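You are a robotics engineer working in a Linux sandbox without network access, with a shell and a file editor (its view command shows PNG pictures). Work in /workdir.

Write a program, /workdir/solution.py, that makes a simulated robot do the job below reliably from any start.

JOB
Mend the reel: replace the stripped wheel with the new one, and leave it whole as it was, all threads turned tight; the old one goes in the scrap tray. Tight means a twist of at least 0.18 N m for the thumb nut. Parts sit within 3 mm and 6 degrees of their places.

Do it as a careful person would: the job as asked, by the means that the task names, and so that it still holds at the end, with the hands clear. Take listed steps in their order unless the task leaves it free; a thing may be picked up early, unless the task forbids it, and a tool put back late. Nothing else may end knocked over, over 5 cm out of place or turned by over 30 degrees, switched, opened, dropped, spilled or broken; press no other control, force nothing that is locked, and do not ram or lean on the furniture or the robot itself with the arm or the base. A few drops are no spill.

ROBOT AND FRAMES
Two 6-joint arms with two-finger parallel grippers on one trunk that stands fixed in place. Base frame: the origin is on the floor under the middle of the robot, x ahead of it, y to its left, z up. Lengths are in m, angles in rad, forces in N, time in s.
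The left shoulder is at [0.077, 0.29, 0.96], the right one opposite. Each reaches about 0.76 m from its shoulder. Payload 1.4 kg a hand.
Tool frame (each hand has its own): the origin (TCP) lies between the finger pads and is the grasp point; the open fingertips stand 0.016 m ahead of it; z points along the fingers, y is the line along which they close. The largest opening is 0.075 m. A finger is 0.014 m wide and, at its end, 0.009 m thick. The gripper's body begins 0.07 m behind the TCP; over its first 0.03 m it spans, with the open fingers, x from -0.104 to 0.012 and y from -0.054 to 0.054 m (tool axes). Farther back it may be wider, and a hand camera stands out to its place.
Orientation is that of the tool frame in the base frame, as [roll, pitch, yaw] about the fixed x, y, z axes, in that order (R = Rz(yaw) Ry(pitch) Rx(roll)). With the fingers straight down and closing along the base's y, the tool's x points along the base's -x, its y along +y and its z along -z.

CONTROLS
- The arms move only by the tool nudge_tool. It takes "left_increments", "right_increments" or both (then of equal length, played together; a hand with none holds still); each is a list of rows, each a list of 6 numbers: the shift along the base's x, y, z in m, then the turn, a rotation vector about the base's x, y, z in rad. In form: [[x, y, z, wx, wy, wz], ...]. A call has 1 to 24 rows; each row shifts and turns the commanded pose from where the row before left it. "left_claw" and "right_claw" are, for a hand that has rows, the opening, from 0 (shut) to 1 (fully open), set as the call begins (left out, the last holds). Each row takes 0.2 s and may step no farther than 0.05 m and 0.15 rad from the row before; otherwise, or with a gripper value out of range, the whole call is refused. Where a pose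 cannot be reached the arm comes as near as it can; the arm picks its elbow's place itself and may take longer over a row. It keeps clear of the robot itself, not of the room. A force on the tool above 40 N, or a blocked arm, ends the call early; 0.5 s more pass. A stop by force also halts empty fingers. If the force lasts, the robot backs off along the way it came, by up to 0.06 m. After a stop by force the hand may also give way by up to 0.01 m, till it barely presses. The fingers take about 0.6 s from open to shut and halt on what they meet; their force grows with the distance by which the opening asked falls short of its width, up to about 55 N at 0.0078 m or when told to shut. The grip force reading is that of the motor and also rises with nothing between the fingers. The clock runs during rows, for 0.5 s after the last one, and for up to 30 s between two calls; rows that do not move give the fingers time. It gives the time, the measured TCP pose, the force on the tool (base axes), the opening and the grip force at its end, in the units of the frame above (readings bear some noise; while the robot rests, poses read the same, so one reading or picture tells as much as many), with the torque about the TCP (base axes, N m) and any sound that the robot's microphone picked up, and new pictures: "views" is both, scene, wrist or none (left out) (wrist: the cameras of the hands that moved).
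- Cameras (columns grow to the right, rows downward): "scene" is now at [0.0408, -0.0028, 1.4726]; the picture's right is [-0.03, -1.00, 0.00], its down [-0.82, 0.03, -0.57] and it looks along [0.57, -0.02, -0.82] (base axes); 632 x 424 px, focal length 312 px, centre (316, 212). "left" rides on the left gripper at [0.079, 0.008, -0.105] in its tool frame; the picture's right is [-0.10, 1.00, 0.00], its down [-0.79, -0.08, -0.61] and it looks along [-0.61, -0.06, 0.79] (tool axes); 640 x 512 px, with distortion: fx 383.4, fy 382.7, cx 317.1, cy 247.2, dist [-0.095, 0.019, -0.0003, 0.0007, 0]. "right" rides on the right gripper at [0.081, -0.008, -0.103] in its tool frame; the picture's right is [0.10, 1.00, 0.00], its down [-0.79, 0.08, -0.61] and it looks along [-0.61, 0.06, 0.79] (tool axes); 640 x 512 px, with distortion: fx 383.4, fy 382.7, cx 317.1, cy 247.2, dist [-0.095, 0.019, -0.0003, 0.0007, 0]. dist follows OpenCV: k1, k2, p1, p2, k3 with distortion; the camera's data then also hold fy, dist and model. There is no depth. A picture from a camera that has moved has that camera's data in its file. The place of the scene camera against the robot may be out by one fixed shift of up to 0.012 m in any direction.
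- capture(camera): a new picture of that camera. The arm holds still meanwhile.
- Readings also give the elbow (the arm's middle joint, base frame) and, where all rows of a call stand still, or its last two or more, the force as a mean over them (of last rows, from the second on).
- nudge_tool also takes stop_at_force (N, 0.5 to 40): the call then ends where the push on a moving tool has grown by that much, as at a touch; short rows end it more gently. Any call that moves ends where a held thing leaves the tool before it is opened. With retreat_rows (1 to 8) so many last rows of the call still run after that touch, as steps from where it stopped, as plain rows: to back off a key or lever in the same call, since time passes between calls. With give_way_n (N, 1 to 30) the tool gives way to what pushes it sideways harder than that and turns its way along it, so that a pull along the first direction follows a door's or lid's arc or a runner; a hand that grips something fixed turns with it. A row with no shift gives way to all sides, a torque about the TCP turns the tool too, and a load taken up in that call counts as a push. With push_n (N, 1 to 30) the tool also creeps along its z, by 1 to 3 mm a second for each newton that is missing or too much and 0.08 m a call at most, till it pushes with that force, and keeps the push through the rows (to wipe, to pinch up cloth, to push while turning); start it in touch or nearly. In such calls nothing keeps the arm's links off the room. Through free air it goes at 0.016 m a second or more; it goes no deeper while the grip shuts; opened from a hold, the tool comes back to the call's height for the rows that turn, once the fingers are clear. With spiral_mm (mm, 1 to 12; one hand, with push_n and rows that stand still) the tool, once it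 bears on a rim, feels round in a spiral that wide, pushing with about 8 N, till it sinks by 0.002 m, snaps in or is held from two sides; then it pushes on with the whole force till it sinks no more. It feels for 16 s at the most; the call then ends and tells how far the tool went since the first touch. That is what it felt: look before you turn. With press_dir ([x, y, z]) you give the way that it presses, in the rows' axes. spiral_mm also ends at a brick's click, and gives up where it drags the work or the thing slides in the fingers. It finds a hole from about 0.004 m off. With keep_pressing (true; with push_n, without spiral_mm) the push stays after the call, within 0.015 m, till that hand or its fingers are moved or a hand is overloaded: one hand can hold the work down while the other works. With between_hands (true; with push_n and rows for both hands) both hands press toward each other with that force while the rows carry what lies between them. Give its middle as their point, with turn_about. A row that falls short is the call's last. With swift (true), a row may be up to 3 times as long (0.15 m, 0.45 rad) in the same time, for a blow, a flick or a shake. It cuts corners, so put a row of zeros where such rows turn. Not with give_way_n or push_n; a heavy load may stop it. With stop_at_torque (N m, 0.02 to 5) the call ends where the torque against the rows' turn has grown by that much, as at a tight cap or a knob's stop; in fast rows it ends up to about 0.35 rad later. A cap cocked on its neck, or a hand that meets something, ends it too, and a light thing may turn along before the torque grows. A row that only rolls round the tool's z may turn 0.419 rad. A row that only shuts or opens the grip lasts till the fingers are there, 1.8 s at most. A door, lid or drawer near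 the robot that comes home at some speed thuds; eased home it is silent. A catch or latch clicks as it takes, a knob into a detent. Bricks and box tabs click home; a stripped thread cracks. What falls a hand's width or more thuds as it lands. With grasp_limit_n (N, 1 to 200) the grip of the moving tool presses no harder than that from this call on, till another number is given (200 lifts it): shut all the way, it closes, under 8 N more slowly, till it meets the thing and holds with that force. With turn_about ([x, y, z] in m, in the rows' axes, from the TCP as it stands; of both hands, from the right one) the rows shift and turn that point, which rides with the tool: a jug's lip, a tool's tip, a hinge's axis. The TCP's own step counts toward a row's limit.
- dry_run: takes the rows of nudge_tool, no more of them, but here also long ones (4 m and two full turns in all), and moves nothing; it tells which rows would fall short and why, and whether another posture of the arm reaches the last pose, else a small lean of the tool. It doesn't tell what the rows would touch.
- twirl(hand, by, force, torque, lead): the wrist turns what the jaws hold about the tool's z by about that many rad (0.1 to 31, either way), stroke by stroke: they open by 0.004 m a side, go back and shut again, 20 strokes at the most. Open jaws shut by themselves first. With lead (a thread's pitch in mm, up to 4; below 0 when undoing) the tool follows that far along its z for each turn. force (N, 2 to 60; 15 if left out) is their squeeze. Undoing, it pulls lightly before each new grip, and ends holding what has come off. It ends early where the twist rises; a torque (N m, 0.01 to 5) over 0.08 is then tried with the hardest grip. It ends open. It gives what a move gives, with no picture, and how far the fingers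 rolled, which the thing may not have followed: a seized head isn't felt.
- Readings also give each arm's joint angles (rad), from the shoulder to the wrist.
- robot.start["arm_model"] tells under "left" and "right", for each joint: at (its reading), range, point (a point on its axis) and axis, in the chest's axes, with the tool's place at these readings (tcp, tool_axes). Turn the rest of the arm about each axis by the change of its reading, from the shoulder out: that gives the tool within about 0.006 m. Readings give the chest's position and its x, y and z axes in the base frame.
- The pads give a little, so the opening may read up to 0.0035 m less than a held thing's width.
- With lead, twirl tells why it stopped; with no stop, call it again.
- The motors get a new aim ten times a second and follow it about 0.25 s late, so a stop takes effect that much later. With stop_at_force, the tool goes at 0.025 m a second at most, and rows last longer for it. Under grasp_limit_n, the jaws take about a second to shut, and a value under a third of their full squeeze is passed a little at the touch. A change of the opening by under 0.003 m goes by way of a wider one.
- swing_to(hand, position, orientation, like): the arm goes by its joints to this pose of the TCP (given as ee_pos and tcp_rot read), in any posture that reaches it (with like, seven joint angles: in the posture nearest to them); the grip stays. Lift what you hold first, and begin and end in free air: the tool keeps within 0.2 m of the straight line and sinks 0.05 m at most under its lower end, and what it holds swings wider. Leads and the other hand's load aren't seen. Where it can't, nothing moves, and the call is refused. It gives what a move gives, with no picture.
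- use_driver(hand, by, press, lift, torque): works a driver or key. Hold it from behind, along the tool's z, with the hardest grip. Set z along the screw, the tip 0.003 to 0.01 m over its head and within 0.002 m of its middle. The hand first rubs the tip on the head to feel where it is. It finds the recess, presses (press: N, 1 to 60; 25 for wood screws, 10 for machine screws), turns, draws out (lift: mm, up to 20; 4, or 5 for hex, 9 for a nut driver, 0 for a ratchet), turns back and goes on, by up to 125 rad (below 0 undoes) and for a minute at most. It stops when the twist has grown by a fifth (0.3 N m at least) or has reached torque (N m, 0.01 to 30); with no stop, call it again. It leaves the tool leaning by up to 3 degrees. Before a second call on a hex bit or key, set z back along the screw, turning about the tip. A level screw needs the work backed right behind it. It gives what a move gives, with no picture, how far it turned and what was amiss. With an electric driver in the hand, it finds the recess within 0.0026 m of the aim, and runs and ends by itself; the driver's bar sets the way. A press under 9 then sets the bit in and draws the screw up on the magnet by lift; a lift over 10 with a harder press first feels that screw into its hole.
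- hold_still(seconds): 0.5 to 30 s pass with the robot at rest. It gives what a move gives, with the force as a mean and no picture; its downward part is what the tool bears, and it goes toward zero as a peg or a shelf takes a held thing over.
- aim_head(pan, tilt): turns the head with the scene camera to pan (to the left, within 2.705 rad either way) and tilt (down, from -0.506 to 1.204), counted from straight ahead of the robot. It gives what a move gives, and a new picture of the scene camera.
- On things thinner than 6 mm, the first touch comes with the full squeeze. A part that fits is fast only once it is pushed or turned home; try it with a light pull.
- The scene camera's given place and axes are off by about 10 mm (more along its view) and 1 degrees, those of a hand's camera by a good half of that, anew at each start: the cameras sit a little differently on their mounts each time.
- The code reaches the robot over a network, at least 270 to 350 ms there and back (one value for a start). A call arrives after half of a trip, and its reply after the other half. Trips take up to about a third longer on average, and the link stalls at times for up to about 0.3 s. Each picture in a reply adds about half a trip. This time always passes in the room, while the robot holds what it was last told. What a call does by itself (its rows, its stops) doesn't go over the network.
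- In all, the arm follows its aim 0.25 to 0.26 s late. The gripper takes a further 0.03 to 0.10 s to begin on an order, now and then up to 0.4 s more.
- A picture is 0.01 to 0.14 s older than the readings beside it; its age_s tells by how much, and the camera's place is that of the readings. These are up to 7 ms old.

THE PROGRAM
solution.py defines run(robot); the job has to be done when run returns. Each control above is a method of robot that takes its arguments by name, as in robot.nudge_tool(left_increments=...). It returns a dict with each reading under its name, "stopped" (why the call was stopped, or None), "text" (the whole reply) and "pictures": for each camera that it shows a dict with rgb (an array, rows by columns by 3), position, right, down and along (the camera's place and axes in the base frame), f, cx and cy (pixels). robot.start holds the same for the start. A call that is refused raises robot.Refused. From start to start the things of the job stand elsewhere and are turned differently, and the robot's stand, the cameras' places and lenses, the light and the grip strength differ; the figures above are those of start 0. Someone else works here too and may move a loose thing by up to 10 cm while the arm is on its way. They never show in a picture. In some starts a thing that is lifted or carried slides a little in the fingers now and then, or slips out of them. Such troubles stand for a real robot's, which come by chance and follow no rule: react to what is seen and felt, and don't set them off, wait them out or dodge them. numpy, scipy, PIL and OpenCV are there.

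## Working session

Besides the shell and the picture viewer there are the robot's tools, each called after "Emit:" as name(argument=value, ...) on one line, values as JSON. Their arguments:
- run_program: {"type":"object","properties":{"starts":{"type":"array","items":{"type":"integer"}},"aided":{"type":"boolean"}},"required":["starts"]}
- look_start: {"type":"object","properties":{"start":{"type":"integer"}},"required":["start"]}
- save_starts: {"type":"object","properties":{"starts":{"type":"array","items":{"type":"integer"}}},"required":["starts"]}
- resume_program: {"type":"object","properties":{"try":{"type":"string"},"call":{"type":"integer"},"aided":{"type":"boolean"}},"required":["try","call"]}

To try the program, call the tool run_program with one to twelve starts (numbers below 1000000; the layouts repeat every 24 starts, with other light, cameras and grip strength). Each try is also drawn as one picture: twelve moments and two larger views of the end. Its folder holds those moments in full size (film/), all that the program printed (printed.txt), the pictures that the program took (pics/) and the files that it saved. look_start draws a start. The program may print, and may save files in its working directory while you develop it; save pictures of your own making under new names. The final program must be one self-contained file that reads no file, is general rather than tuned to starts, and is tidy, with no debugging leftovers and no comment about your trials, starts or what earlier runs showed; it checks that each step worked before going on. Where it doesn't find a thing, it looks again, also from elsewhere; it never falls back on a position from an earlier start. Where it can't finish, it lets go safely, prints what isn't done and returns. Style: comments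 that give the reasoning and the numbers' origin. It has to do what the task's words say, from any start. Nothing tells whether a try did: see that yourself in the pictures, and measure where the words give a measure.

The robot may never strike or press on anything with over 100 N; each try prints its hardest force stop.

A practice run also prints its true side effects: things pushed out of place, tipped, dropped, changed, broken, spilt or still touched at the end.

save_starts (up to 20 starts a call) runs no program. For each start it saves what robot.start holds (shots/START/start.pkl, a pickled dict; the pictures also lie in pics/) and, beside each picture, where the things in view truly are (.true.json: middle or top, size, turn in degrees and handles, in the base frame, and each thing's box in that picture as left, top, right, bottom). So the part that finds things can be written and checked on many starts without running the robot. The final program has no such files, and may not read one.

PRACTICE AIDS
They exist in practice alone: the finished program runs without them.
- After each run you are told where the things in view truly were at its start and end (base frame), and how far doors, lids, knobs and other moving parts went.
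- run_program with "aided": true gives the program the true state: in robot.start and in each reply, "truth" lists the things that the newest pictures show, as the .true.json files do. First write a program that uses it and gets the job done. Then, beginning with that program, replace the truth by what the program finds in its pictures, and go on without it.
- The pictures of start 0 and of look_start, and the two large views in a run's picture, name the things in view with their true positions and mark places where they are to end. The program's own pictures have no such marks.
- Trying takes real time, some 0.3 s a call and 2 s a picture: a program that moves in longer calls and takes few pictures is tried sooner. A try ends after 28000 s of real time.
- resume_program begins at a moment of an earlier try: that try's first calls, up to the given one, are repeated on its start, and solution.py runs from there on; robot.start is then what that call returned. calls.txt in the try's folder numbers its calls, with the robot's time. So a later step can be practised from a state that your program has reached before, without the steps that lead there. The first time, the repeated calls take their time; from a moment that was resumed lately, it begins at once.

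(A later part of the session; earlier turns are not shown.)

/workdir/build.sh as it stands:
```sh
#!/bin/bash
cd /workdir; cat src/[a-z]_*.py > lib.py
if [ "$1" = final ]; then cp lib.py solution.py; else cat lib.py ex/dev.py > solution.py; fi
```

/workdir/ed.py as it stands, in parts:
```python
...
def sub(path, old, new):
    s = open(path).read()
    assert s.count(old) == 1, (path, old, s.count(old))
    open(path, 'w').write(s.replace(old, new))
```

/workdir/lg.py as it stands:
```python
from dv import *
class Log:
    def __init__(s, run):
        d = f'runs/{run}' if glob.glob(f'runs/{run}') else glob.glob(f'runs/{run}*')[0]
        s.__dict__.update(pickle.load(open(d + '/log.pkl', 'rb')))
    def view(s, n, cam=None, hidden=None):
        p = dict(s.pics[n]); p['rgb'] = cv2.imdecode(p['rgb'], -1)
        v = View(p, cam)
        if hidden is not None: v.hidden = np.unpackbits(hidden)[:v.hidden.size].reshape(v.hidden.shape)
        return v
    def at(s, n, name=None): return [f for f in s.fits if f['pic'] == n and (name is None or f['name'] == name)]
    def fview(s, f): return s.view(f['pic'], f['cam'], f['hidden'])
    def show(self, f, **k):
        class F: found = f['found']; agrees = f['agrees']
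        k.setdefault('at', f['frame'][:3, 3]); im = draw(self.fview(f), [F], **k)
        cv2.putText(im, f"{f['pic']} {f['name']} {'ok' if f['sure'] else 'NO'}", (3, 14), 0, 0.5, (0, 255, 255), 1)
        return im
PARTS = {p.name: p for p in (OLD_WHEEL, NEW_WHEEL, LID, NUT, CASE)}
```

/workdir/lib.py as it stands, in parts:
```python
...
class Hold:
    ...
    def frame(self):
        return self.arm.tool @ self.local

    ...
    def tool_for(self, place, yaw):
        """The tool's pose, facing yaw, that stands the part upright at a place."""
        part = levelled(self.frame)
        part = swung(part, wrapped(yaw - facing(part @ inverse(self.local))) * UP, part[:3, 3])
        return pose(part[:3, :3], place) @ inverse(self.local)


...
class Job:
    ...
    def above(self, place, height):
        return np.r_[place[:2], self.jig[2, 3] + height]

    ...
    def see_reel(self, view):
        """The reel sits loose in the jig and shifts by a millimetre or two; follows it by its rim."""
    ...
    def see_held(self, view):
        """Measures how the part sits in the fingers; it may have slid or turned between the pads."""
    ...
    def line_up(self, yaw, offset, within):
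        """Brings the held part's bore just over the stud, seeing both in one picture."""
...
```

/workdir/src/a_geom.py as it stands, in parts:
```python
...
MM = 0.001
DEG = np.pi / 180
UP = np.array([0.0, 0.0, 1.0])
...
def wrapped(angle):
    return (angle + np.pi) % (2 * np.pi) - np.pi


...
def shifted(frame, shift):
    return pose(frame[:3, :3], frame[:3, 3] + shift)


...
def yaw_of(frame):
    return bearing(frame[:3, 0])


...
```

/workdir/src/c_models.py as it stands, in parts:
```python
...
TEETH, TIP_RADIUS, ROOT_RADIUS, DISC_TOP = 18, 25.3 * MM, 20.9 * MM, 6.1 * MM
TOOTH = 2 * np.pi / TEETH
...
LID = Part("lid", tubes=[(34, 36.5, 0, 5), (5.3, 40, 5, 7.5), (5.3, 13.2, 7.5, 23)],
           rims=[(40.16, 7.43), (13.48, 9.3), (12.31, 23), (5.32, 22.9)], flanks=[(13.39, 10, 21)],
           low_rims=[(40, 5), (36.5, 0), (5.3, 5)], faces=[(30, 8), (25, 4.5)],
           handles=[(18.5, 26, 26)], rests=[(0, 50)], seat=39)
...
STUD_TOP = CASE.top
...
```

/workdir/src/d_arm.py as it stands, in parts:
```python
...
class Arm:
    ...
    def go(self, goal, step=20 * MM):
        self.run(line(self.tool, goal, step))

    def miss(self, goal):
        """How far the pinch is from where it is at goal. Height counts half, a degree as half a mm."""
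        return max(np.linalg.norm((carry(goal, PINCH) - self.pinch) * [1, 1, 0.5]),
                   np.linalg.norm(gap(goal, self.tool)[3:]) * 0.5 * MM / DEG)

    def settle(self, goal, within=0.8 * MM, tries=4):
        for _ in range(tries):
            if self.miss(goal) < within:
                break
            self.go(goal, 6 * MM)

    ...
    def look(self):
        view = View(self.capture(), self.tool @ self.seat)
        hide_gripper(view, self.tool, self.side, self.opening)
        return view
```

```bash
cd /workdir && sed -n 228,560p src/f_job.py
```

```text
    def pose_in_tray(self, arm, lean):
        """A tool pose that puts a wheel on the tray's floor, tipped a little if it is far to reach."""
        room = TRAY_INSIDE - OLD_WHEEL.radius - 10 * MM
        toward = unit((carry(inverse(self.tray), arm.shoulder) * [1, 1, 0]))
        for tip, share in ((0, 0), (0, 0.6), (0, 1), (10, 0.6), (10, 1), (20, 1)):
            place = carry(self.tray, share * room * toward / np.abs(toward).max() + TRAY_FLOOR * UP)
            height = OLD_WHEEL.grip * np.cos(tip * DEG) + OLD_WHEEL.radius * np.sin(tip * DEG)
            for swing in (0, 20, -20):
                low = grip_pose(place + height * UP, bearing(place - arm.shoulder) + swing * DEG, lean + tip * DEG)
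                points = carry(low, hand_points(OLD_WHEEL.width + JAW_ROOM))
                body = points[np.linalg.norm(points - carry(low, PINCH), axis=1) > 0.06]
                within_reach = arm.reaches(low) and arm.reaches(shifted(low, LOW_HOVER * UP))
                if within_reach and self.survey.headroom(body) > 10 * MM:
                    return low
        return None

    def errand(self, arm, part, lean):
        """The way to put a part, held with this lean, where it is wanted next; None if out of reach."""
        if part is OLD_WHEEL:
            put, where = self.set_in_tray, self.pose_in_tray(arm, lean)
        elif self.scrapped:
            put, where = self.set_on_post, self.yaw_at(arm, part, self.above(self.post, part.seat), lean, False)
        else:
            put, where = self.set_on_bench, next(self.places_on_bench(arm, part, lean, self.post), None)
        return None if where is None else partial(put, where)

    def route(self, part, place, on_post):
        """A grip and an errand for a part; if no one grip serves, it goes by way of a place on the bench."""
        for arm, lean, yaw in self.grips(part, place, on_post):
            errand = self.errand(arm, part, lean)
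            if errand:
                return arm, lean, yaw, errand
        goal = self.tray[:3, 3] if part is OLD_WHEEL else self.post
        for arm, lean, yaw in self.grips(part, place, on_post):
            for spot in islice(self.places_on_bench(arm, part, lean, (goal + [0.35, 0, goal[2]]) / 2), 4):
                if any(self.errand(other, part, slant) for other, slant, _ in self.grips(part, spot[0], False)):
                    return arm, lean, yaw, partial(self.set_on_bench, spot)
        return None

    # ---------------------------------------------------------------- taking and putting

    def close_on(self, arm, part, fit, force=GRIP_FORCE, handle=0):
        """Shuts the jaws on a part that was seen as fit tells. They centre it and square it to their line."""
        if not arm.grasp(part, part.handles[handle], force):
            raise Trouble(f"the fingers closed to {arm.opening / MM:.0f} mm, not on the {part.name}")
        local = inverse(arm.tool) @ fit.frame
        held_at = carry(local, arm.handle[0] * UP)
        local = swung(local, np.cross(local[:3, 2], unit(local[:3, 2] * [1, 0, 1])), held_at)
        axes = np.kron(np.eye(2), arm.tool[:3, :3])
        self.hold = Hold(arm, part, shifted(local, [0, -held_at[1], 0]),
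                         axes.T @ fit.covariance @ axes + spread(0.5 * MM, [0.7 * DEG, 1 * DEG, 1 * DEG]))

    def let_go(self, room=JAW_ROOM):
        self.hold.arm.release(self.hold.arm.handle[2] + room)
        self.hold = None

    def come_over_post(self, arm, yaw, lean, opening):
        """Brings the open hand over the post; gives a view in which both plate and reel were found."""
        self.travel(arm, grip_pose(self.above(self.post, HOVER), yaw, lean))
        if abs(arm.opening - opening) > 3 * MM:
            arm.open(opening)
        for back in (0, 25 * MM):
            if back:
                arm.go(shifted(arm.tool, back * (UP - heading(yaw))))
            view = self.look(arm)
            if view.fixed and self.see_reel(view):
                return view
        raise Trouble("the reel is not to be seen in its jig")

    def follow_on_post(self, view, part, height):
        """Notes where on the post a part is now; one that is not there has gone astray."""
        fit = self.see_on_post(view, part, height)
        if not fit.sure:
            self.stack.pop(part, None)
            self.astray = part, self.post
            raise Trouble(f"the {part.name} is not to be seen on the post")
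        self.stack[part] = fit.frame
        return fit

    def take_from_post(self, arm, part, yaw, lean):
        """Takes the lid or a wheel by its hub, and draws it straight up off the post."""
        view = self.come_over_post(arm, yaw, lean, part.width + JAW_ROOM)
        point = carry(self.follow_on_post(view, part, self.height_of(self.stack[part])).frame, part.grip * UP)
        arm.settle(grip_pose(self.above(point, HOVER), yaw, lean), 2.5 * MM)
        arm.go(grip_pose(point + 6 * MM * UP, yaw, lean), 10 * MM)
        view = self.look(arm)
        self.see_reel(view)
        fit = self.follow_on_post(view, part, self.height_of(self.stack[part]))
        arm.settle(grip_pose(carry(fit.frame, part.grip * UP), yaw, lean))
        self.close_on(arm, part, fit)
        self.stack.pop(part)
        self.draw_off(arm)

    def draw_off(self, arm):
        arm.rise(self.jig[2, 3] + HOVER - arm.pinch[2], 9 * MM)
        view = self.look(arm)
        self.see_held(view)
        self.see_reel(view)

    def take_from_bench(self, arm, part, place, yaw, lean):
        """Comes down on a part in three steps, and looks before each, since it may have been moved."""
        frame = upright(place, yaw_of(self.laid.get(part, self.jig)))
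        doubt = spread([8 * MM, 8 * MM, 0], [1 * DEG, 1 * DEG, TOOTH if part.toothed else 1e-3])
        self.travel(arm, grip_pose(place + (part.grip + LOW_HOVER) * UP, yaw, lean))
        arm.open(FULL_OPENING if part is not NUT else 55 * MM)
        for above in (20 * MM, 6 * MM, 0):
            view = self.look(arm)
            doubt[2, 2] = arm.doubt[2, 2] + (0.3 * MM) ** 2
            fit = part.find(view, pose(frame[:3, :3], self.above(frame[:3, 3], 0)), doubt, self.others())
            if not fit.sure:
                raise Trouble(f"the {part.name} is not where it was")
            frame, doubt[:2, :2] = fit.frame, np.eye(2) * (3 * MM) ** 2
            goal = grip_pose(carry(frame, part.grip * UP), yaw, lean)
            if above == 6 * MM:
                arm.open(part.width + JAW_ROOM)
            if above:
                arm.go(shifted(goal, above * UP), 8 * MM)
        arm.settle(goal, 1 * MM)
        self.close_on(arm, part, fit)
        arm.rise(12 * MM, 12 * MM)
        self.see_held(self.look(arm))
        arm.rise(LOW_HOVER - 12 * MM, LOW_HOVER)

    def set_on_bench(self, spot):
        """Stands the held part on a place that is seen to be still free."""
        hold, (place, yaw) = self.hold, spot
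        arm, part = hold.arm, hold.part
        self.travel(arm, hold.tool_for(place + LOW_HOVER * UP, yaw))
        self.survey.occupy(place, part.radius)
        view = self.look(arm)
        self.see_held(view)
        view.hidden |= view.mask_of(carry(hold.frame, part.hull), 4)
        patch = place + lattice((1, 0.2), (1, 0.2), (0, 1)) * 0.75 * (part.radius + 8 * MM)
        if view.share_of(lambda rgb: azure(rgb) | warm(rgb) | pale(rgb), patch)[0] > 0.15:
            raise Trouble(f"the place meant for the {part.name} is no longer free")
        arm.go(hold.tool_for(place + 6 * MM * UP, yaw), 10 * MM)
        if arm.lower(hold.tool_for(place, yaw), beyond=10 * MM) > 8 * MM:
            raise Trouble(f"the {part.name} does not come down on the bench")
        self.laid[part] = hold.frame
        self.let_go()
        arm.rise(LOW_HOVER, LOW_HOVER / 2)

    def set_in_tray(self, goal):
        """Stands the stripped wheel on the tray's floor, and sees that it lies there."""
        hold, arm = self.hold, self.hold.arm
        self.travel(arm, shifted(goal, LOW_HOVER * UP))
        view = self.look(arm)
        self.see_held(view)
        view.hidden |= view.mask_of(carry(hold.frame, OLD_WHEEL.hull), 3)
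        fit = TRAY.find(view, self.tray, spread([10 * MM, 10 * MM, 2 * MM], [1 * DEG, 1 * DEG, 5 * DEG]))
        if fit.share < 0.6 or fit.count < 15:
            raise Trouble("the tray is not where it was")
        goal = shifted(goal, fit.frame[:3, 3] - self.tray[:3, 3])
        arm.settle(shifted(goal, LOW_HOVER * UP), 4 * MM)
        arm.go(shifted(goal, 6 * MM * UP), 10 * MM)
        if arm.lower(goal, beyond=10 * MM) > 12 * MM:
            raise Trouble("the stripped wheel does not come down in the tray")
        self.tray, place = fit.frame, hold.frame[:3, 3]
        self.astray = OLD_WHEEL, place  # until it is seen to lie there
        self.let_go(10 * MM)
        arm.rise(LOW_HOVER, LOW_HOVER / 2)
        fit = OLD_WHEEL.find(self.look(arm), upright(self.above(place, TRAY_FLOOR)),
                             spread([3 * MM, 3 * MM, 2 * MM], [2 * DEG, 2 * DEG, TOOTH]))
        if fit.sure and self.lies_in_tray(fit.frame):
            self.scrapped, self.astray = True, None

    def line_up(self, yaw, offset, within):
        """Brings the held part's bore just over the stud, seeing both in one picture."""
        hold, arm = self.hold, self.hold.arm
        for looks in range(6):
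            view = self.look(arm)
            seen = self.see_held(view) & self.see_reel(view)
            aim = hold.tool_for(self.above(self.post + offset, STUD_TOP + 3 * MM), yaw)
            off = np.linalg.norm((hold.frame[:3, 3] - self.post - offset)[:2])
            if looks and seen and off < 1.3 * within and arm.miss(aim) < 1.5 * MM:
                return
            if off > 3 * MM:
                arm.go(shifted(aim, 4 * MM * UP))
            arm.settle(aim, within)

    def touch_off(self, yaw):
        """Measures the held nut's distance from the camera, by resting it on the stud beside its bore."""
        hold, arm = self.hold, self.hold.arm
        beside = 5 * MM * heading(yaw + np.pi / 2)
        self.line_up(yaw, beside, 1.5 * MM)
        # Pressed so, the arm reads half a mm lower than it is.
        error = arm.lower(hold.tool_for(self.above(self.post + beside, STUD_TOP), yaw), beyond=7 * MM) + 0.5 * MM
        if abs(error) < 6 * MM:
            sight = hold.local[:3, 3] - arm.seat[:3, 3]
            shift = -sight * error / (arm.tool[2, :3] @ sight)
            hold.local, hold.felt = shifted(hold.local, shift), hold.felt + shift
        arm.rise(self.jig[2, 3] + STUD_TOP + 5 * MM - hold.frame[2, 3])

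    def coax(self, yaw):
        """Presses a wheel or the lid harder, and to each side in turn; gives the height left above its seat.

        The loose reel gives way to it except where it leans on its pegs, so the first side is the jig's middle.
        """
        hold, inward = self.hold, bearing(self.jig[:3, 3] - self.post)
        for side in np.array([0, 90, -90, 180]) * DEG:
            place = self.above(self.post + 1.5 * MM * heading(inward + side), hold.part.seat)
            left = hold.arm.lower(hold.tool_for(place, yaw), 8 * MM, urge=11 * MM)
            if left < SEATED:
                break
        return left

    def set_on_post(self, yaw):
        """Feels the held part down the post; where it is held up, lifts it and lines it up anew."""
        hold = self.hold
        arm, part = hold.arm, hold.part
        seat = part.seat + (THREAD if part is NUT else 0)
        self.travel(arm, hold.tool_for(self.above(self.post, HOVER - part.grip), yaw))
        if part.toothed:  # it passes the pawl as the old one stood, with a gap between teeth toward the lug
            yaw += wrapped(TEETH * (yaw_of(self.jig) + TOOTH / 2 - yaw_of(hold.frame))) / TEETH
        elif part is LID:  # turned as it was, so far as the wrist has room
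            yaw += wrapped(yaw_of(self.jig) - yaw_of(hold.frame)).clip(-TOOTH / 2, TOOTH / 2)
        within, step = (0.5 * MM, 4 * MM) if part is NUT else (0.8 * MM, 8 * MM)  # the nut's bore has hardly any play
        # What the camera tells least well is the part's distance: later tries feel it, or aim short and long.
        for tries, offset in enumerate(np.outer([0, 0, -0.7, 0.7, 0, 0, -1.4, 1.4, -0.7, 0.7], heading(yaw)) * MM):
            if part is NUT and tries % 4 == 1:
                self.touch_off(yaw)
            self.line_up(yaw, offset, within)
            left = arm.lower(hold.tool_for(self.above(self.post + offset, seat), yaw), step)
            if part is not NUT and left >= SEATED:
                left = self.coax(yaw)
            if left < SEATED:
                self.stack[part] = pose(levelled(hold.frame)[:3, :3], self.above(self.post, seat))
                return self.leave_post()
            print(f"The {part.name} is held up {left / MM:.0f} mm above its seat; lining it up again.")
            arm.rise(self.jig[2, 3] + STUD_TOP + 5 * MM - hold.frame[2, 3])
        raise Trouble(f"the {part.name} does not go onto the post")

    def leave_post(self):
        """Lets go of a part on the post, and sees from above how it sits."""
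        arm, part = self.hold.arm, self.hold.part
        self.let_go()
        arm.rise(self.jig[2, 3] + HOVER - arm.pinch[2], 25 * MM)
        view = self.look(arm)
        self.see_reel(view)
        self.follow_on_post(view, part, self.height_of(self.stack[part]))

    # ---------------------------------------------------------------- the thread

    @property
    def nut_rise(self):
        return self.height_of(self.stack[NUT]) - NUT.seat

    def plan_strokes(self):
        """The arm that can turn farthest over the post, the yaw in the middle of its stroke, and half of it."""
        for half in np.array([88, 80, 65, 50, 35]) * DEG:
            for arm in self.nearest_hands(self.post):
                middle = bearing(self.post - arm.shoulder)
                poses = [grip_pose(self.above(self.post, height), middle + share * half, SCREWING_LEAN)
                         for height in (NUT.seat + NUT.grip, HOVER) for share in (-1, -0.5, 0, 0.5, 1)]
                if all(self.survey.headroom(carry(frame, hand_points(FULL_OPENING))) > 10 * MM and
                       arm.reaches(frame) for frame in poses):
                    return arm, middle, half
        raise Trouble("neither hand can turn over the post")

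    def begin_strokes(self):
        """Brings the open hand down round the nut."""
        arm, middle, half = self.plan_strokes()
        self.make_way_for(arm)
        view = self.come_over_post(arm, middle, SCREWING_LEAN, NUT.width + JAW_ROOM)
        self.follow_on_post(view, NUT, NUT.seat + THREAD / 2)
        arm.settle(grip_pose(self.above(self.post, HOVER), middle, SCREWING_LEAN), 2.5 * MM)
        arm.go(grip_pose(self.above(self.post, NUT.seat + self.nut_rise + NUT.grip + 2 * MM), middle, SCREWING_LEAN),
               10 * MM)
        self.look(arm)
        return arm, middle, half

    def swing_round_nut(self, arm, middle, yaw, height, climb=0.0, **options):
        """Turns the hand about the post to a yaw, by way of middle, its pinch climbing from height."""
        start = middle + wrapped(facing(arm.tool) - middle)
        return arm.follow([grip_pose(self.above(self.post, height + share * climb), start + share * (yaw - start),
                                     SCREWING_LEAN) for share in eased(int(abs(yaw - start) / 0.146) + 1)], **options)

    def grip_nut(self, arm, middle, yaw, force):
        """Turns the open hand to the start of a stroke, sees how high the nut stands, and grips it."""
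        self.swing_round_nut(arm, middle, yaw, NUT.seat + self.nut_rise + NUT.grip + 0.5 * MM)
        view = self.look(arm)
        self.see_reel(view)
        fit = self.follow_on_post(view, NUT, NUT.seat + self.nut_rise)
        arm.settle(grip_pose(self.above(self.post, NUT.seat + self.nut_rise + NUT.grip), yaw, SCREWING_LEAN), 1.5 * MM)
        self.close_on(arm, NUT, fit, force)

    def turn_nut(self, middle, yaw, press=1 * MM, **options):
        """One stroke along the thread, leaning on the nut lightly; gives the angle turned, and any stop."""
        arm = self.hold.arm
        start = middle + wrapped(facing(arm.tool) - middle)
        stopped = self.swing_round_nut(arm, middle, yaw, arm.pinch[2] - self.jig[2, 3] - press,
                                       (yaw - start) * LEAD, free=False, **options)
        return middle + wrapped(facing(arm.tool) - middle) - start, stopped

    def nut_is_free(self):
        """Still on the thread, the nut takes the loose reel along: lifts it a little and watches the lid."""
        arm, start = self.hold.arm, self.hold.arm.tool
        for height in np.array([4.5, 6, 8, 10]) * MM:
            arm.run(line(arm.tool, shifted(start, height * UP), 4 * MM), free=False)
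            risen = arm.tool[2, 3] - start[2, 3]
            if risen > 3.5 * MM:
                break
        lid = self.see_on_post(self.look(arm), LID, LID.seat + risen / 3)
        if lid.sure and risen > 2.5 * MM and self.height_of(lid.frame) - LID.seat < 0.3 * risen:
            return True
        arm.lower(start)
        return False

    def unscrew(self):
        """Undoes the nut, and ends holding it above the stud."""
        arm, middle, half = self.begin_strokes()
        # The strokes count the nut's rise more finely than the camera sees it.
        counted, jammed = self.nut_rise if self.nut_rise > 1.5 * MM else 0.0, False
        for _ in range(int(11 * np.pi / half)):  # six turns free it; strokes for eleven allow for slipping
            # A nut that lags behind the strokes slips in the pads, and is gripped harder.
            force = GRIP_FORCE if counted - self.nut_rise < 1.5 * MM else FIRM_GRIP
            self.grip_nut(arm, middle, middle - half + bool(jammed) * CLEARING_TURN, force)
            if jammed:
                counted += self.turn_nut(middle, middle - half)[0] * LEAD
            # Gripped anew at the very end of the thread it may jam, so no stroke is to end just there.
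            left = (THREAD - counted) / LEAD
            angle, jammed = self.turn_nut(middle, middle + (half if abs(left - 2 * half) > half / 2 else 0),
                                          **({"stop_at_torque": 0.2} if left < 2 * np.pi else {}))
            counted += angle * LEAD
            if counted > THREAD and self.nut_rise + angle * LEAD > THREAD - 1 * MM and not jammed:
                if self.nut_is_free():
                    self.stack.pop(NUT)
                    return self.draw_off(arm)
                jammed = counted > THREAD + PITCH / 2
            self.let_go()
        raise Trouble("the thumb nut does not come off")
```

```bash
cd /workdir && cat ex/dev.py && cat t42.py && cat t41.py
```

```text
# ======================= development wrapper (not part of the solution)
import pickle, traceback, functools, time as _time, os
np.set_printoptions(precision=2, suppress=True, linewidth=220)
_LOG, _STATE = [], {'n': 0, 'clock': 0, 'truth': {}}
import builtins as _b
_OUT = []
def _say(*a):
    if not _OUT: _OUT.append(open('log.txt', 'w'))
    _b.print(f"[{_STATE['n']:4d} {_STATE['clock']:6.1f}]", *a, file=_OUT[0], flush=True)
def print(*a): _say('PRINT', *a); _b.print(f"[{_STATE['n']}]", *a, flush=True)
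class _Proxy:
    def __init__(s, r): s._r = r; s.start = r.start; s.Refused = r.Refused
    def __getattr__(s, name):
        f = getattr(s._r, name)
        def call(**k):
            r = f(**k); _STATE['n'] += 1; _STATE['clock'] = r.get('clock', _STATE['clock'])
            for t in r.get('truth') or []:
                if 'centre' in t: _STATE['truth'][t['name']] = t
            if r.get('pictures'): _STATE['pic'] = list(r['pictures'].values())[0]; _STATE['picn'] = _STATE['n']; _PICS[_STATE['n']] = _pack(_STATE['pic'])
            _LOG.append((name, k, {a: b for a, b in r.items() if a != 'pictures'}))
            extra = [l for l in r['text'].split('\n') if l and not l.startswith(('left_', 'right_', 'chest', 'head', 'clock')) and 'joints allow' not in l]
            if r.get('stopped') or (extra and name == 'nudge_tool'): _say('  !!', name, r.get('stopped'), [e for e in extra if e != r.get('stopped')])
            return r
        return call
_PICS, _FITS, _FIX, _MOVES = {}, [], [], []
def _pack(p): return {**p, 'rgb': cv2.imencode('.png', np.asarray(p['rgb']))[1]}
def _truth(name):
    t = _STATE['truth'].get({'lid': 'reel lid', 'case': 'reel case'}.get(name, name))
    return '' if t is None else f"T{np.array(t['centre'])*1000} y{t['yaw']:.0f} t{t['tilt']}"
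_find = Part.find
def _pfind(self, view, guess, covariance, others=(), pivot=None, starts=None):
    f = _find(self, view, guess, covariance, others, pivot, starts); j = _STATE['job'].jig
    if _STATE.get('quiet'): return f
    rel = (f.frame[:3, 3] - j[:3, 3]) * 1000
    _say(f"    fit {self.name:14s} {'ok ' if f.sure else 'NO '} n{f.count} sh{f.share:.2f} st{f.strain:.1f} at{rel} tilt{f.frame[:2,2]/DEG} d{(f.frame[:3,3]-guess[:3,3])*1000}", 'WIDE' if starts else '', _truth(self.name))
    _FITS.append(dict(pic=_STATE['picn'], name=self.name, cam=view.frame, hidden=np.packbits(view.hidden), guess=guess, cov=covariance, others=[(p.name, q.copy()) for p, q in others], pivot=pivot, starts=starts, frame=f.frame.copy(), count=f.count, share=f.share, sure=f.sure, truth=dict(_STATE['truth']), jig=j))
    return f
Part.find = _pfind
_round = Part.fits_round
def _pround(self, view, place, known=()):
    _STATE['quiet'] = True; r = _round(self, view, place); _STATE['quiet'] = False; j = _STATE['job'].jig
    _say(f"    round {self.name}", [f"n{f.count} sh{f.share:.2f} t{tilt_of(f.frame)/DEG:.0f} {(self.middle_of(f.frame)-j[:3,3])*1000}" for f in r[:1] + [f for f in r if f.frame[:3,2] @ r[0].frame[:3,2] < 0.9][:1]], _truth(self.name))
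    _FITS.append(dict(pic=_STATE['picn'], name='lost', part=self.name, cam=view.frame, hidden=np.packbits(view.hidden), place=place, known=known, frame=r[0].frame if r else None, truth=dict(_STATE['truth']), jig=j))
    return r
Part.fits_round = _pround
_through = Part.through
def _pthrough(self, views, fit):
    _STATE['quiet'] = True; f, s = _through(self, views, fit); _STATE['quiet'] = False; j = _STATE['job'].jig
    _say(f"    through {self.name} {np.round(s)} t{tilt_of(f.frame)/DEG:.0f} az{bearing(f.frame[:3,2])/DEG:.0f} {(self.middle_of(f.frame)-j[:3,3])*1000}", _truth(self.name))
    return f, s
Part.through = _pthrough
_plate = find_plate
def find_plate(view, guess, covariance, pivot, others):
    f = _plate(view, guess, covariance, pivot, others); d = f.frame @ inverse(guess)
    _say(f"    plate {'ok ' if f.sure else 'NO '} n{f.count} sh{f.share:.2f} st{f.strain:.1f} d{(carry(d,pivot)-pivot)*1000} r{turn_of(d[:3,:3])/DEG} prior{np.sqrt(np.diag(covariance))[:3]*1000} sd{np.sqrt(np.diag(f.covariance))[:3]*1000}")
    _FITS.append(dict(pic=_STATE['picn'], name='plate', cam=view.frame, hidden=np.packbits(view.hidden), guess=guess, cov=covariance, others=[(p.name, q.copy()) for p, q in others], pivot=pivot, frame=f.frame, count=f.count, share=f.share, sure=f.sure))
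    return f
_slab = Slab.find
def _sfind(self, view, guess, covariance, *a, **k):
    f = _slab(self, view, guess, covariance, *a, **k)
    if self is TRAY:
        _say(f"    tray n{f.count} sh{f.share:.2f} d{(f.frame[:3,3]-guess[:3,3])*1000}")
        _FITS.append(dict(pic=_STATE['picn'], name='tray', cam=view.frame, hidden=np.packbits(view.hidden), guess=guess, cov=covariance, frame=f.frame, count=f.count, share=f.share, sure=f.share > 0.6))
    return f
Slab.find = _sfind
_learn = Misreading.learn
def _mlearn(self, *a): _FIX.append((self.chain.points[0][1], *a)); _learn(self, *a)
Misreading.learn = _mlearn
_follow = Arm.follow
def _afollow(self, poses, **k):
    q0, t0 = self.joints, self.tool; r = _follow(self, poses, **k); g = gap(self.tool, poses[-1])
    _MOVES.append((self.side, q0, self.aim, self.lash, self.joints_for(poses[-1], self.joints), self.joints, np.r_[self.misreading.backlash, self.friction.play], len(poses), k, _STATE['n']))
    _say(f"      mv {self.side[0]} {len(poses):2d} by{gap(poses[-1],t0)[:3]*1000} err{g[:3]*1000} {g[3:]/DEG} w{self.opening*1000:.1f} tw{self.twist:.2f}", '' if k.get('free', True) else 'contact')
    return r
Arm.follow = _afollow
def _brief(x):
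    if isinstance(x, Part): return x.name
    if isinstance(x, Arm): return x.side
    if isinstance(x, (float, np.floating)): return f'{x:.3f}'
    if isinstance(x, np.ndarray): return str(np.round((x[:3, 3] if x.ndim == 2 else x) * 1000))
    if isinstance(x, (tuple, list)): return '(' + ', '.join(map(_brief, x)) + ')'
    return x if isinstance(x, str) else type(x).__name__ if x is not None and not isinstance(x, (int, bool)) else str(x)
def _trace(cls, name):
    f = getattr(cls, name)
    @functools.wraps(f)
    def g(self, *a, **k):
        _say(name, *map(_brief, a)); r = f(self, *a, **k)
        if r is not None: _say(' ', name, '->', _brief(r))
        return r
    setattr(cls, name, g)
for _n in list(vars(Job)):
    if callable(vars(Job)[_n]) and not _n.startswith(('_', 'see_', 'above', 'others', 'yaw_at', 'grips', 'swing_round', 'stand_clear', 'travel', 'pose_in', 'place', 'let_go', 'fits', 'height_of', 'nearest', 'errand', 'follow_on', 'close_on', 'next_step', 'attempt', 'odd_setting', 'make_way', 'lies_in', 'likely', 'odd_grips')) and _n != 'look': _trace(Job, _n)
_trace(Arm, 'lower')
_back = Job.back_off
def _jback(self):
    _say('TRUTH', {k: (np.round(np.array(t['centre'])*1000).tolist(), t['tilt']) for k, t in _STATE['truth'].items()})
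    for a in self.arms:
        if a.pinch[2] < 0.93: self.robot.capture(camera=a.side)
    _say('TRUTH', {k: (np.round(np.array(t['centre'])*1000).tolist(), t['tilt']) for k, t in _STATE['truth'].items()})
    _back(self)
Job.back_off = _jback
_init = Job.__init__
def _jinit(self, robot): _STATE['job'] = self; _init(self, robot)
Job.__init__ = _jinit
_run = run
def run(robot):
    t = _time.time()
    try: _run(_Proxy(robot))
    except BaseException: print('CRASH', traceback.format_exc()[-500:])
    finally:
        j = _STATE.get('job'); _say('END real', round(_time.time() - t), 'cpu', round(_time.process_time()), [np.r_[a.misreading.backlash, a.friction.play] * 1000 for a in j.arms])
        pickle.dump(dict(start={k: v for k, v in robot.start.items() if k != 'pictures'}, log=_LOG, pics=_PICS, fits=_FITS, fixes=_FIX, moves=_MOVES, seats=[a.seat for a in j.arms]), open('log.pkl', 'wb'))
from lg import *
import os, sys
for d in sorted(glob.glob(f'runs/{sys.argv[1]}_start*')):
    L = Log(d[5:]); name = 'new wheel'
    fs = [f for f in L.fits if f['name'] == name and f['sure'] and name in f['truth']]
    jig = fs[0]['jig']; case0 = [f for f in L.fits if 'truth' in f and 'reel lid' in f['truth']][0]['truth']['reel lid']['yaw']
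    w = lambda a: (a + 10) % 20 - 10
    print(f'{d[5:]:14s} jig {yaw_of(jig)/DEG - 90 - case0:.1f} err', ' '.join(f"{w(yaw_of(f['frame']) / DEG - f['truth'][name]['yaw']):3.0f}" for f in fs), '| true', ' '.join(f"{w(f['truth'][name]['yaw'] - case0):3.0f}" for f in fs))
import re, glob, sys
for d in sorted(sum((glob.glob(f'runs/{b}_start*') for b in sys.argv[1:]), [])):
    txt = open(d + '/log.txt').read()
    g = lambda name: [(int(m[1]), int(m[3]), float(m[2].split()[2])) for m in re.finditer(r'\[ *(\d+) [^]]*\] +fit ' + name + r' .* T\[([^]]*)\] y(-?\d+)', txt)]
    old, new, lid, case = g('stripped wheel'), g('new wheel'), g('lid'), g('case')
    w = lambda a: (a - old[0][1] + 10) % 20 - 10
    seated = [x for x in new if x[2] < 772 and x[2] > 768 and x[0] > new[-1][0] - 3]
    high = [x for x in new if x[2] > 820]
    lhigh = [x for x in lid if x[2] > 820]
    lseat = [x for x in lid if x[0] > lhigh[-1][0]]
    print(d[5:], 'old', old[0][1], 'case', case[0][1], case[-1][1], '| new over', w(high[-1][1]), 'seated', w(new[-1][1]), '| lid', lid[0][1], 'before lift', [x[1] for x in lid if x[2] > 785 and x[2] < 795 and x[0] < lhigh[0][0]][-1], 'over', lhigh[-1][1], 'seated', lseat[0][1], 'end', lid[-1][1])
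```

```bash
cd /workdir && cat src/d_arm.py && sed -n 560,600p src/f_job.py
```

```text
# ------------------------------------------------------------------------------ one arm

class Trouble(Exception):
    """A step did not go as it should; the message says what was seen."""


class Misreading:
    """How far the tool truly is from where the motors read it, learnt from pictures of the plate.

    A Gaussian process: zero errors, sag and backlash of the joints and a shift of the whole scene hold
    everywhere, and a smaller share only in like postures. lash tells where in its backlash each joint
    stands, from -1 to 1.
    """

    ZERO = np.array([0.6, 0.8, 0.8, 2.0, 2.0, 2.5]) * DEG
    SAG = np.array([0, 1.2, 1.2, 2.0, 0, 0]) * DEG  # per metre of lever
    LOCAL = np.array([0.06, 0.07, 0.09, 0.18, 0.18, 0.2]) * DEG
    BACKLASH = np.array([2.5, 0.5, 0.5, 0.5, 1.5, 1.5]) * 1e-3  # the arm's weight takes it up in three joints

    def __init__(self, chain):
        self.chain, self.fixes = chain, []
        self.kernel, self.weights, self.backlash = None, None, np.zeros(6)

    def features(self, joints, lash):
        """How each source of error, at one sigma, moves the tool in this posture."""
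        tool, points, _ = self.chain.forward(joints)
        jacobian = self.chain.jacobian(joints)[1]
        levers = np.linalg.norm((tool[:3, 3] - points)[:, :2], axis=1)
        scene = np.c_[12 * MM * np.eye(6)[:, :3], np.r_[np.cross(UP, tool[:3, 3] - [0.45, 0, 0]), UP] * DEG]
        seat = np.kron(np.diag([1 * MM, 0.4 * DEG]), tool[:3, :3])
        return (np.c_[jacobian * self.BACKLASH * lash, jacobian * self.ZERO, jacobian * self.SAG * levers,
                      scene, seat], jacobian, joints)

    def likeness(self, one, other):
        near = np.exp(-0.5 * (((one[2] - other[2]) / [0.4, 0.3, 0.3, 0.4, 0.4, 0.9]) ** 2).sum())
        return one[0] @ other[0].T + (one[1] * near * self.LOCAL ** 2) @ other[1].T

    def learn(self, joints, lash, error, covariance):
        # Of the fixes from much the same posture only the latest stay, so that the list is short.
        alike = [fix for fix in self.fixes if np.abs(fix[0][2] - joints).max() < 0.05]
        kept = [fix for fix in self.fixes if not any(fix is old for old in alike[:-3])]
        self.fixes = kept[-30:] + [(self.features(joints, lash), error, covariance)]
        self.kernel = np.block([[self.likeness(one[0], other[0]) + (one[2] if one is other else 0)
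                                 for other in self.fixes] for one in self.fixes])
        self.weights = np.linalg.solve(self.kernel, np.concatenate([fix[1] for fix in self.fixes]))
        shares = self.weights @ np.concatenate([fix[0][0][:, :6] for fix in self.fixes])
        self.backlash = self.BACKLASH * shares.clip(0, 2)

    def expected(self, joints, lash):
        if not self.fixes:
            return np.zeros(6)
        here = self.features(joints, lash)
        return np.hstack([self.likeness(here, fix[0]) for fix in self.fixes]) @ self.weights

    def doubt(self, joints, lash):
        here = self.features(joints, lash)
        if not self.fixes:
            return self.likeness(here, here)
        cross = np.hstack([self.likeness(here, fix[0]) for fix in self.fixes])
        return self.likeness(here, here) - cross @ np.linalg.solve(self.kernel, cross.T)


class Friction:
    """How far the command has to lead each joint, tracked by a Kalman filter.

    A joint moves only once its command leads it by some play, which is its friction over its stiffness.
    The filter's other six states are the error in our count of the command, which sags and drifts.
    """

    SCATTER = np.r_[[0.6 * MM] * 3, [2.5e-3] * 3]  # of the tool, from one like move to the next
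    SAG = 8e-3  # a centimetre at the tool comes to about this in the joints

    def __init__(self):
        self.play = np.array([2.5, 12, 7.5, 3.7, 3.7, 4]) * 1e-3  # typical, in rad
        self.covariance = np.diag(np.r_[[self.SAG] * 6, 0.4 * self.play] ** 2)

    def lose_count(self):
        self.covariance[:6, :6] += np.eye(6) * self.SAG ** 2

    def drift(self, way, jacobian):
        shift, angle = np.linalg.norm(way[:3]), np.linalg.norm(way[3:])
        sigma = np.linalg.pinv(jacobian) * np.repeat([0.3 * MM + 0.003 * shift, 5e-4 + 0.001 * angle], 3)
        # Friction grows with the load on a joint, so the play changes with the posture.
        self.covariance += block_diag(sigma @ sigma.T, np.diag((self.play * (0.02 + min(shift, 0.1))) ** 2))

    def learn(self, ways, lead, jacobian):
        """Takes in the lead of the joints that ran; gives by how much the command was miscounted."""
        used = ways != 0
        scatter = np.linalg.pinv(jacobian) * self.SCATTER
        noise = (scatter @ scatter.T + 1e-6 * np.eye(6))[np.ix_(used, used)]
        slopes = np.c_[np.eye(6), np.diag(ways)][used]
        gain = self.covariance @ slopes.T @ np.linalg.inv(slopes @ self.covariance @ slopes.T + noise)
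        change = gain @ (lead - ways * self.play)[used]
        self.play = np.maximum(self.play + change[6:], 5e-4)
        self.covariance = self.covariance - gain @ slopes @ self.covariance
        return change[:6]


def line(start, goal, step, least=2):
    """Poses on the straight way to a goal, a row apart. The last rows slow down."""
    way = gap(goal, start)
    count = int(max(np.ceil(np.linalg.norm(way[:3]) / step), np.ceil(np.linalg.norm(way[3:]) / 0.1), least))
    return [moved(start, share * way) for share in eased(count)]


def eased(count):
    return np.r_[np.arange(1, count), count - 0.35, count] / count


class Arm:
    """Moves the true tool, not the read one, and makes up for the friction in the joints.

    Every path is worked out in the joints, and each joint is given its lead in the way that it runs.
    """

    LASH = 2.5e-3  # half of the backlash of the first joint, the only one where it counts for much
    STILL = np.array([0.7, 0.7, 0.8, 1.5, 1.5, 2.5]) * 1e-3  # a joint is not stirred for less: 0.3 mm at the tool

    def __init__(self, robot, side):
        self.robot, self.side = robot, side
        self.chain = Chain(robot.start, side)
        self.shoulder = self.chain.points[0]
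        self.misreading, self.friction = Misreading(self.chain), Friction()
        self.lash, self.part, self.handle = np.zeros(6), None, None
        self.joints, self.seat, self.opening, self.twist, self.tool = None, None, FULL_OPENING, 0.0, None
        self.note(robot.start)
        self.aim = self.chain.tool_at(self.joints)

    def note(self, reply):
        """Takes in the readings. The tool's pose has more digits than the angles and sharpens them."""
        joints = np.array(reply[self.side + "_joint angles"])[self.chain.used]
        tool, jacobian = self.chain.jacobian(joints)
        read = pose(Rotation.from_euler("xyz", reply[self.side + "_tcp_rot"]).as_matrix(), reply[self.side + "_ee_pos"])
        weights = 1 / np.r_[[1e-4] * 3, [6e-4] * 3]
        joints = joints + np.linalg.lstsq(np.r_[jacobian * weights[:, None], np.eye(6) / 7e-4],
                                          np.r_[gap(read, tool) * weights, np.zeros(6)], rcond=None)[0]
        if self.joints is not None:
            self.lash = (self.lash - (joints - self.joints) / self.LASH).clip(-1, 1)
        self.joints = joints
        self.opening, self.twist = reply[self.side + "_width"], reply[self.side + "_ft_torque"][2]
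        self.tool = self.true_tool(joints)

    def true_tool(self, joints):
        return moved(self.chain.tool_at(joints), self.misreading.expected(joints, self.lash))

    @property
    def pinch(self):
        return carry(self.tool, PINCH)

    @property
    def doubt(self):
        return self.misreading.doubt(self.joints, self.lash)

    def correct(self, true_tool, covariance):
        self.misreading.learn(self.joints, self.lash, gap(true_tool, self.chain.tool_at(self.joints)), covariance)
        self.tool = self.true_tool(self.joints)

    def joints_for(self, goal, joints, rounds=2):
        for _ in range(rounds):
            error = self.misreading.expected(joints, self.lash)
            joints = self.chain.solve(moved(goal, -error), joints)
            if joints is None:
                break
        return joints

    def posture(self, goal):
        """The joints for a pose, worked out from the middle of their ranges."""
        guess = np.array([bearing(goal[:3, 3] - self.shoulder), 0.6, 1.4, 0.6, np.pi / 2, 0])
        return self.joints_for(goal, self.chain.facing(guess, goal))

    def reaches(self, goal):
        """Whether a pose is within reach, with 12 mm and some angle in every joint to spare."""
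        return self.chain.slack(self.posture(shifted(goal, 12 * MM * unit(goal[:3, 3] - self.shoulder)))) > 0.07

    def way_to(self, goal, step):
        """Poses on the straight way to a goal or, where a joint would run out on that, on the joints' own."""
        poses, joints = line(self.tool, goal, step), self.joints
        for frame in poses:
            joints = self.joints_for(frame, joints)
            if self.chain.slack(joints) < 0.02:
                if not self.reaches(goal):
                    break
                change = self.posture(goal) - self.joints
                count = max(len(poses), int(np.abs(change).max() / 0.1))
                return [self.true_tool(self.joints + share * change) for share in eased(count)]
        return poses

    def send(self, rows, opening=None, **options):
        """One call of the robot; keeps count of the command, and notices a part that has left the fingers."""
        options[self.side + "_increments"] = [[float(value) for value in row] for row in rows]
        if opening is not None:
            options[self.side + "_claw"] = float(opening / FULL_OPENING)
        before = self.tool
        reply = self.robot.nudge_tool(**options)
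        self.note(reply)
        self.friction.drift(gap(self.tool, before), self.chain.jacobian(self.joints)[1])
        for row in rows:
            self.aim = moved(self.aim, row)
        if reply["stopped"]:  # the robot then takes the measured pose for its command
            self.aim = self.chain.tool_at(self.joints)
            self.friction.lose_count()
        if self.part and not self.holds():
            part, self.part = self.part, None
            raise Trouble(f"the {part.name} has slipped out of the fingers")
        return reply["stopped"]

    def rows_through(self, commands):
        """Rows within the robot's limits (0.05 m, 0.15 rad), and one at rest, as the arm follows late."""
        aim, rows = self.aim, []
        for joints in commands:
            row = gap(self.chain.tool_at(joints), aim)
            parts = int(max(np.linalg.norm(row[:3]) / 0.048, np.linalg.norm(row[3:]) / 0.149)) + 1
            rows += [row / parts] * parts
            aim = moved(aim, row)
        return rows + [np.zeros(6)]

    def follow(self, poses, free=True, **options):
        """Runs through poses; gives why the robot stopped on the way, if it did.

        Only a move in free air tells about the friction: in touch with something, a lead is a force.
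        """
        joints = anchor = turned_at = self.joints
        ways, commands = np.zeros(6), []
        for goal in poses:
            joints = self.joints_for(goal, joints)
            if self.chain.slack(joints) < 0:
                raise Trouble(f"the {self.side} arm cannot reach {goal[:3, 3].round(3)}")
            change = joints - anchor
            turns = (np.abs(change) > self.STILL) & (ways * change <= 0)
            ways, turned_at = np.where(turns, np.sign(change), ways), np.where(turns, anchor, turned_at)
            anchor = np.where(ways * change > 0, joints, anchor)
            take_up = np.abs(ways) * (ways + self.lash) * self.misreading.backlash
            commands.append(anchor + take_up + ways * self.friction.play)
        rows = self.rows_through(commands)
        for first in range(0, len(rows), 24):
            stopped = self.send(rows[first:first + 24], **options)
            if stopped:
                return stopped
        ran = ways * (self.joints - turned_at)
        self.lash = np.where(ran > 2 * self.LASH, -ways, self.lash)
        self.tool = self.true_tool(self.joints)
        if free:
            telling = np.maximum(ran, ways * (anchor + take_up - turned_at)) > 1.2e-3
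            miscount = self.friction.learn(ways * telling, commands[-1] - self.joints,
                                           self.chain.jacobian(self.joints)[1])
            self.aim = self.chain.tool_at(commands[-1] - miscount)
        return None

    def run(self, poses, **options):
        stopped = self.follow(poses, **options)
        if stopped:
            raise Trouble(f"the {self.side} arm was stopped: {stopped}")

    def go(self, goal, step=20 * MM):
        self.run(line(self.tool, goal, step))

    def miss(self, goal):
        """How far the pinch is from where it is at goal. Height counts half, a degree as half a mm."""
        return max(np.linalg.norm((carry(goal, PINCH) - self.pinch) * [1, 1, 0.5]),
                   np.linalg.norm(gap(goal, self.tool)[3:]) * 0.5 * MM / DEG)

    def settle(self, goal, within=0.8 * MM, tries=4):
        for _ in range(tries):
            if self.miss(goal) < within:
                break
            self.go(goal, 6 * MM)

    def lower(self, goal, step=4 * MM, beyond=2.5 * MM, urge=5.5 * MM):
        """Feels its way straight down to a pose and a little beyond; gives the height left above it.

        A step that is held up is tried once more, as long as urge. The arm gives by about 1.5 mm for
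        each newton, so that presses gently.
        """
        height, stalls = self.tool[2, 3] - goal[2, 3], 0
        for _ in range(40):
            if height < -beyond or stalls == 2:
                break
            stride = urge if stalls else np.clip(height, 3.5 * MM, step)
            self.run(line(self.tool, shifted(goal, (height - stride) * UP), 3 * MM), free=False)
            sunk, height = height - (self.tool[2, 3] - goal[2, 3]), self.tool[2, 3] - goal[2, 3]
            stalls = stalls + 1 if sunk < 0.3 * stride else 0
        return height

    def rise(self, height, step=8 * MM, free=True):
        """Goes straight up in steps, each of which takes back what the one before strayed."""
        start = self.tool
        for share in np.linspace(0, 1, int(np.ceil(height / step)) + 1)[1:]:
            self.run(line(self.tool, shifted(start, share * height * UP), 4 * MM), free=free)

    def open(self, opening):
        self.send([np.zeros(6)] * 3, opening)

    def squeeze(self, force):
        self.send([np.zeros(6)] * 4, 0.0, grasp_limit_n=force)

    def grasp(self, part, handle, force):
        self.handle = handle
        self.squeeze(force)
        self.part = part if self.holds() else None
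        return self.part is part

    def release(self, opening):
        """First takes the command back to where the joints are, so that the hand does not jump."""
        self.part = None
        self.send(self.rows_through([self.joints])[:-1])
        self.open(opening)

    def holds(self):
        """The pads give, so a held part reads up to 3.5 mm under its width."""
        return self.handle[1] - 5 * MM < self.opening < self.handle[2] + 2.5 * MM

    def capture(self):
        return self.robot.capture(camera=self.side)["pictures"][self.side]

    def look(self):
        view = View(self.capture(), self.tool @ self.seat)
        hide_gripper(view, self.tool, self.side, self.opening)
        return view



    def screw_down(self):
        """Runs the nut down its thread, and tightens it in small steps while reading the twist."""
        arm, middle, half = self.begin_strokes()
        counted, idle = self.nut_rise, []
        for _ in range(int(12 * np.pi / half)):  # strokes for twice the thread's six turns
            lags = self.nut_rise - counted > 1.5 * MM
            self.grip_nut(arm, middle, middle + half, FIRM_GRIP if lags else GRIP_FORCE)
            angle, stopped = self.turn_nut(middle, middle - half, 3 * MM if lags else 1 * MM, stop_at_torque=0.2)
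            counted += angle * LEAD
            friction = np.median(idle) if idle else 0.1
            if self.nut_rise < 1.5 * MM and (stopped or arm.twist > friction + 0.1):
                arm.squeeze(FIRM_GRIP)
                while arm.twist < friction + TIGHT and wrapped(facing(arm.tool) - middle) > 4 * DEG - half:
                    self.turn_nut(middle, middle + wrapped(facing(arm.tool) - middle) - 5 * DEG, 0)
                if arm.twist >= friction + TIGHT:
                    self.leave_post()
                    self.tight = self.nut_rise < 1 * MM
                    return
            elif not stopped:
                idle.append(arm.twist)
            self.let_go()
        raise Trouble("the thumb nut does not come tight")

    # ---------------------------------------------------------------- parts gone astray

    def look_at(self, point, distance, swing):
        """A picture from a hand whose fingers point at something from this far; None if out of reach."""
        leans = np.array([10, 25, 40]) * DEG
        for turned, arm, lean in product((swing, swing / 2, 0), self.nearest_hands(point), leans):
            goal = backed(grip_pose(point, bearing(point - arm.shoulder) + turned, lean), distance)
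            if arm.reaches(goal) and self.survey.headroom(carry(goal, hand_points(FULL_OPENING))) > 10 * MM:
                self.make_way_for(arm)
                self.travel(arm, goal)
                arm.open(FULL_OPENING)
                return self.look(arm)
        return None

    def locate(self, part, place):
        """The fit of a part that lies any way up near a place, and the last view of it.
```

```bash
cd /workdir && python t42.py 030; cat ed.py
```

```text
030_start1051  jig 1.3 err   1   1   0   0  -3   1   1  -0 | true  -7  -7  -7  -7   2   2   6   7
030_start1052  jig 0.2 err   0   0   0  -0  -1  -1  -1  -2  -1  -1  -1  -0 | true   6   6   6   7  -4   1   1   1   1   1   1   1
030_start1053  jig 0.3 err   0   0   0   0  -2  -3  -1 | true  -9  -9  -9  -9   7   4   4
030_start1054  jig -0.1 err  -1  -1  -1  -1  -1  -1  -1 | true   1   1   1   1   4   1   1
030_start1055  jig -1.8 err  -2  -3  -2  -3  -3  -2  -2  -2 | true  -8  -8  -8  -8  -6   0   0   0
030_start1056  jig -0.7 err  -1  -1  -1  -1   4  -1   4  -2  -2  -2 | true   9   9   9   9   6   6 -10 -10 -10   9
030_start1057  jig -0.3 err  -0  -0  -0  -1  -1  -1  -2 | true   0   0   0   0   9   1   1
030_start1058  jig -0.3 err  -2  -2  -2  -2   3  -2  -2  -2  -1 | true -10 -10 -10 -10  -3  -3  -4  -4  -5
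030_start1059  jig 0.7 err  -0  -0  -0  -1   0   1   0   0 | true   4   4   4   4  -1   0   0   0
030_start1060  jig 0.9 err   0   0   0   0   0  -0  -0  -0 | true  -6  -6  -6  -6  -7   1   1   1
030_start1061  jig -0.2 err  -1  -1  -1  -1  -0   0  -1 | true   2   2   2   2   5  -2  -2
030_start1062  jig 0.7 err   1   0   0   1   1   0   0 | true  -5  -5  -5  -6 -10   0  -1
A, B, C, D, E, F = ('src/a_geom.py', 'src/b_vision.py', 'src/c_models.py', 'src/d_arm.py', 'src/e_bench.py', 'src/f_job.py')
def sub(path, old, new):
    s = open(path).read()
    assert s.count(old) == 1, (path, old, s.count(old))
    open(path, 'w').write(s.replace(old, new))
```

```bash
cd /workdir && cp -r src src_030 && python - <<'EOF'
from ed import *
sub(F, '''        """Brings the held part's bore just over the stud, seeing both in one picture."""
        hold, arm = self.hold, self.hold.arm
        for looks in range(6):
            view = self.look(arm)
            seen = self.see_held(view) & self.see_reel(view)
            aim = hold.tool_for(self.above(self.post + offset, STUD_TOP + 3 * MM), yaw)
            off = np.linalg.norm((hold.frame[:3, 3] - self.post - offset)[:2])
            if looks and seen and off < 1.3 * within and arm.miss(aim) < 1.5 * MM:
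                return
            if off > 3 * MM:
                arm.go(shifted(aim, 4 * MM * UP))
            arm.settle(aim, within)
''', '''        """Brings the held part's bore just over the stud, seeing both in one picture; gives the hand's yaw."""
        hold, arm = self.hold, self.hold.arm
        for looks in range(6):
            view = self.look(arm)
            seen = self.see_held(view) & self.see_reel(view)
            if hold.part.toothed:  # it passes the pawl as the old one stood, with a gap between teeth toward the lug
                spin = yaw_of(self.jig) + TOOTH / 2 - yaw_of(hold.tool_for(self.post, yaw) @ hold.local)
                spin = wrapped(TEETH * spin) / TEETH
                yaw += spin if abs(spin) > 2 * DEG else 0  # less is within the scatter of the fit
            aim = hold.tool_for(self.above(self.post + offset, STUD_TOP + 3 * MM), yaw)
            off = np.linalg.norm((hold.frame[:3, 3] - self.post - offset)[:2])
            if looks and seen and off < 1.3 * within and arm.miss(aim) < 1.5 * MM:
                break
            if off > 3 * MM:
                arm.go(shifted(aim, 4 * MM * UP))
            arm.settle(aim, within)
        return yaw
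''')
sub(F, '''        if part.toothed:  # it passes the pawl as the old one stood, with a gap between teeth toward the lug
            yaw += wrapped(TEETH * (yaw_of(self.jig) + TOOTH / 2 - yaw_of(hold.frame))) / TEETH
        elif part is LID:''', '''        if part is LID:''')
sub(F, '''            self.line_up(yaw, offset, within)
            left =''', '''            yaw = self.line_up(yaw, offset, within)
            left =''')
EOF
sh build.sh && python -c "import solution" && awk 'length>120' src/*.py | head; df -h /workdir | tail -1; du -sh runs
```

```text
/dev/vda        252G  5.1G   77G   7% /
3.2G	runs
```

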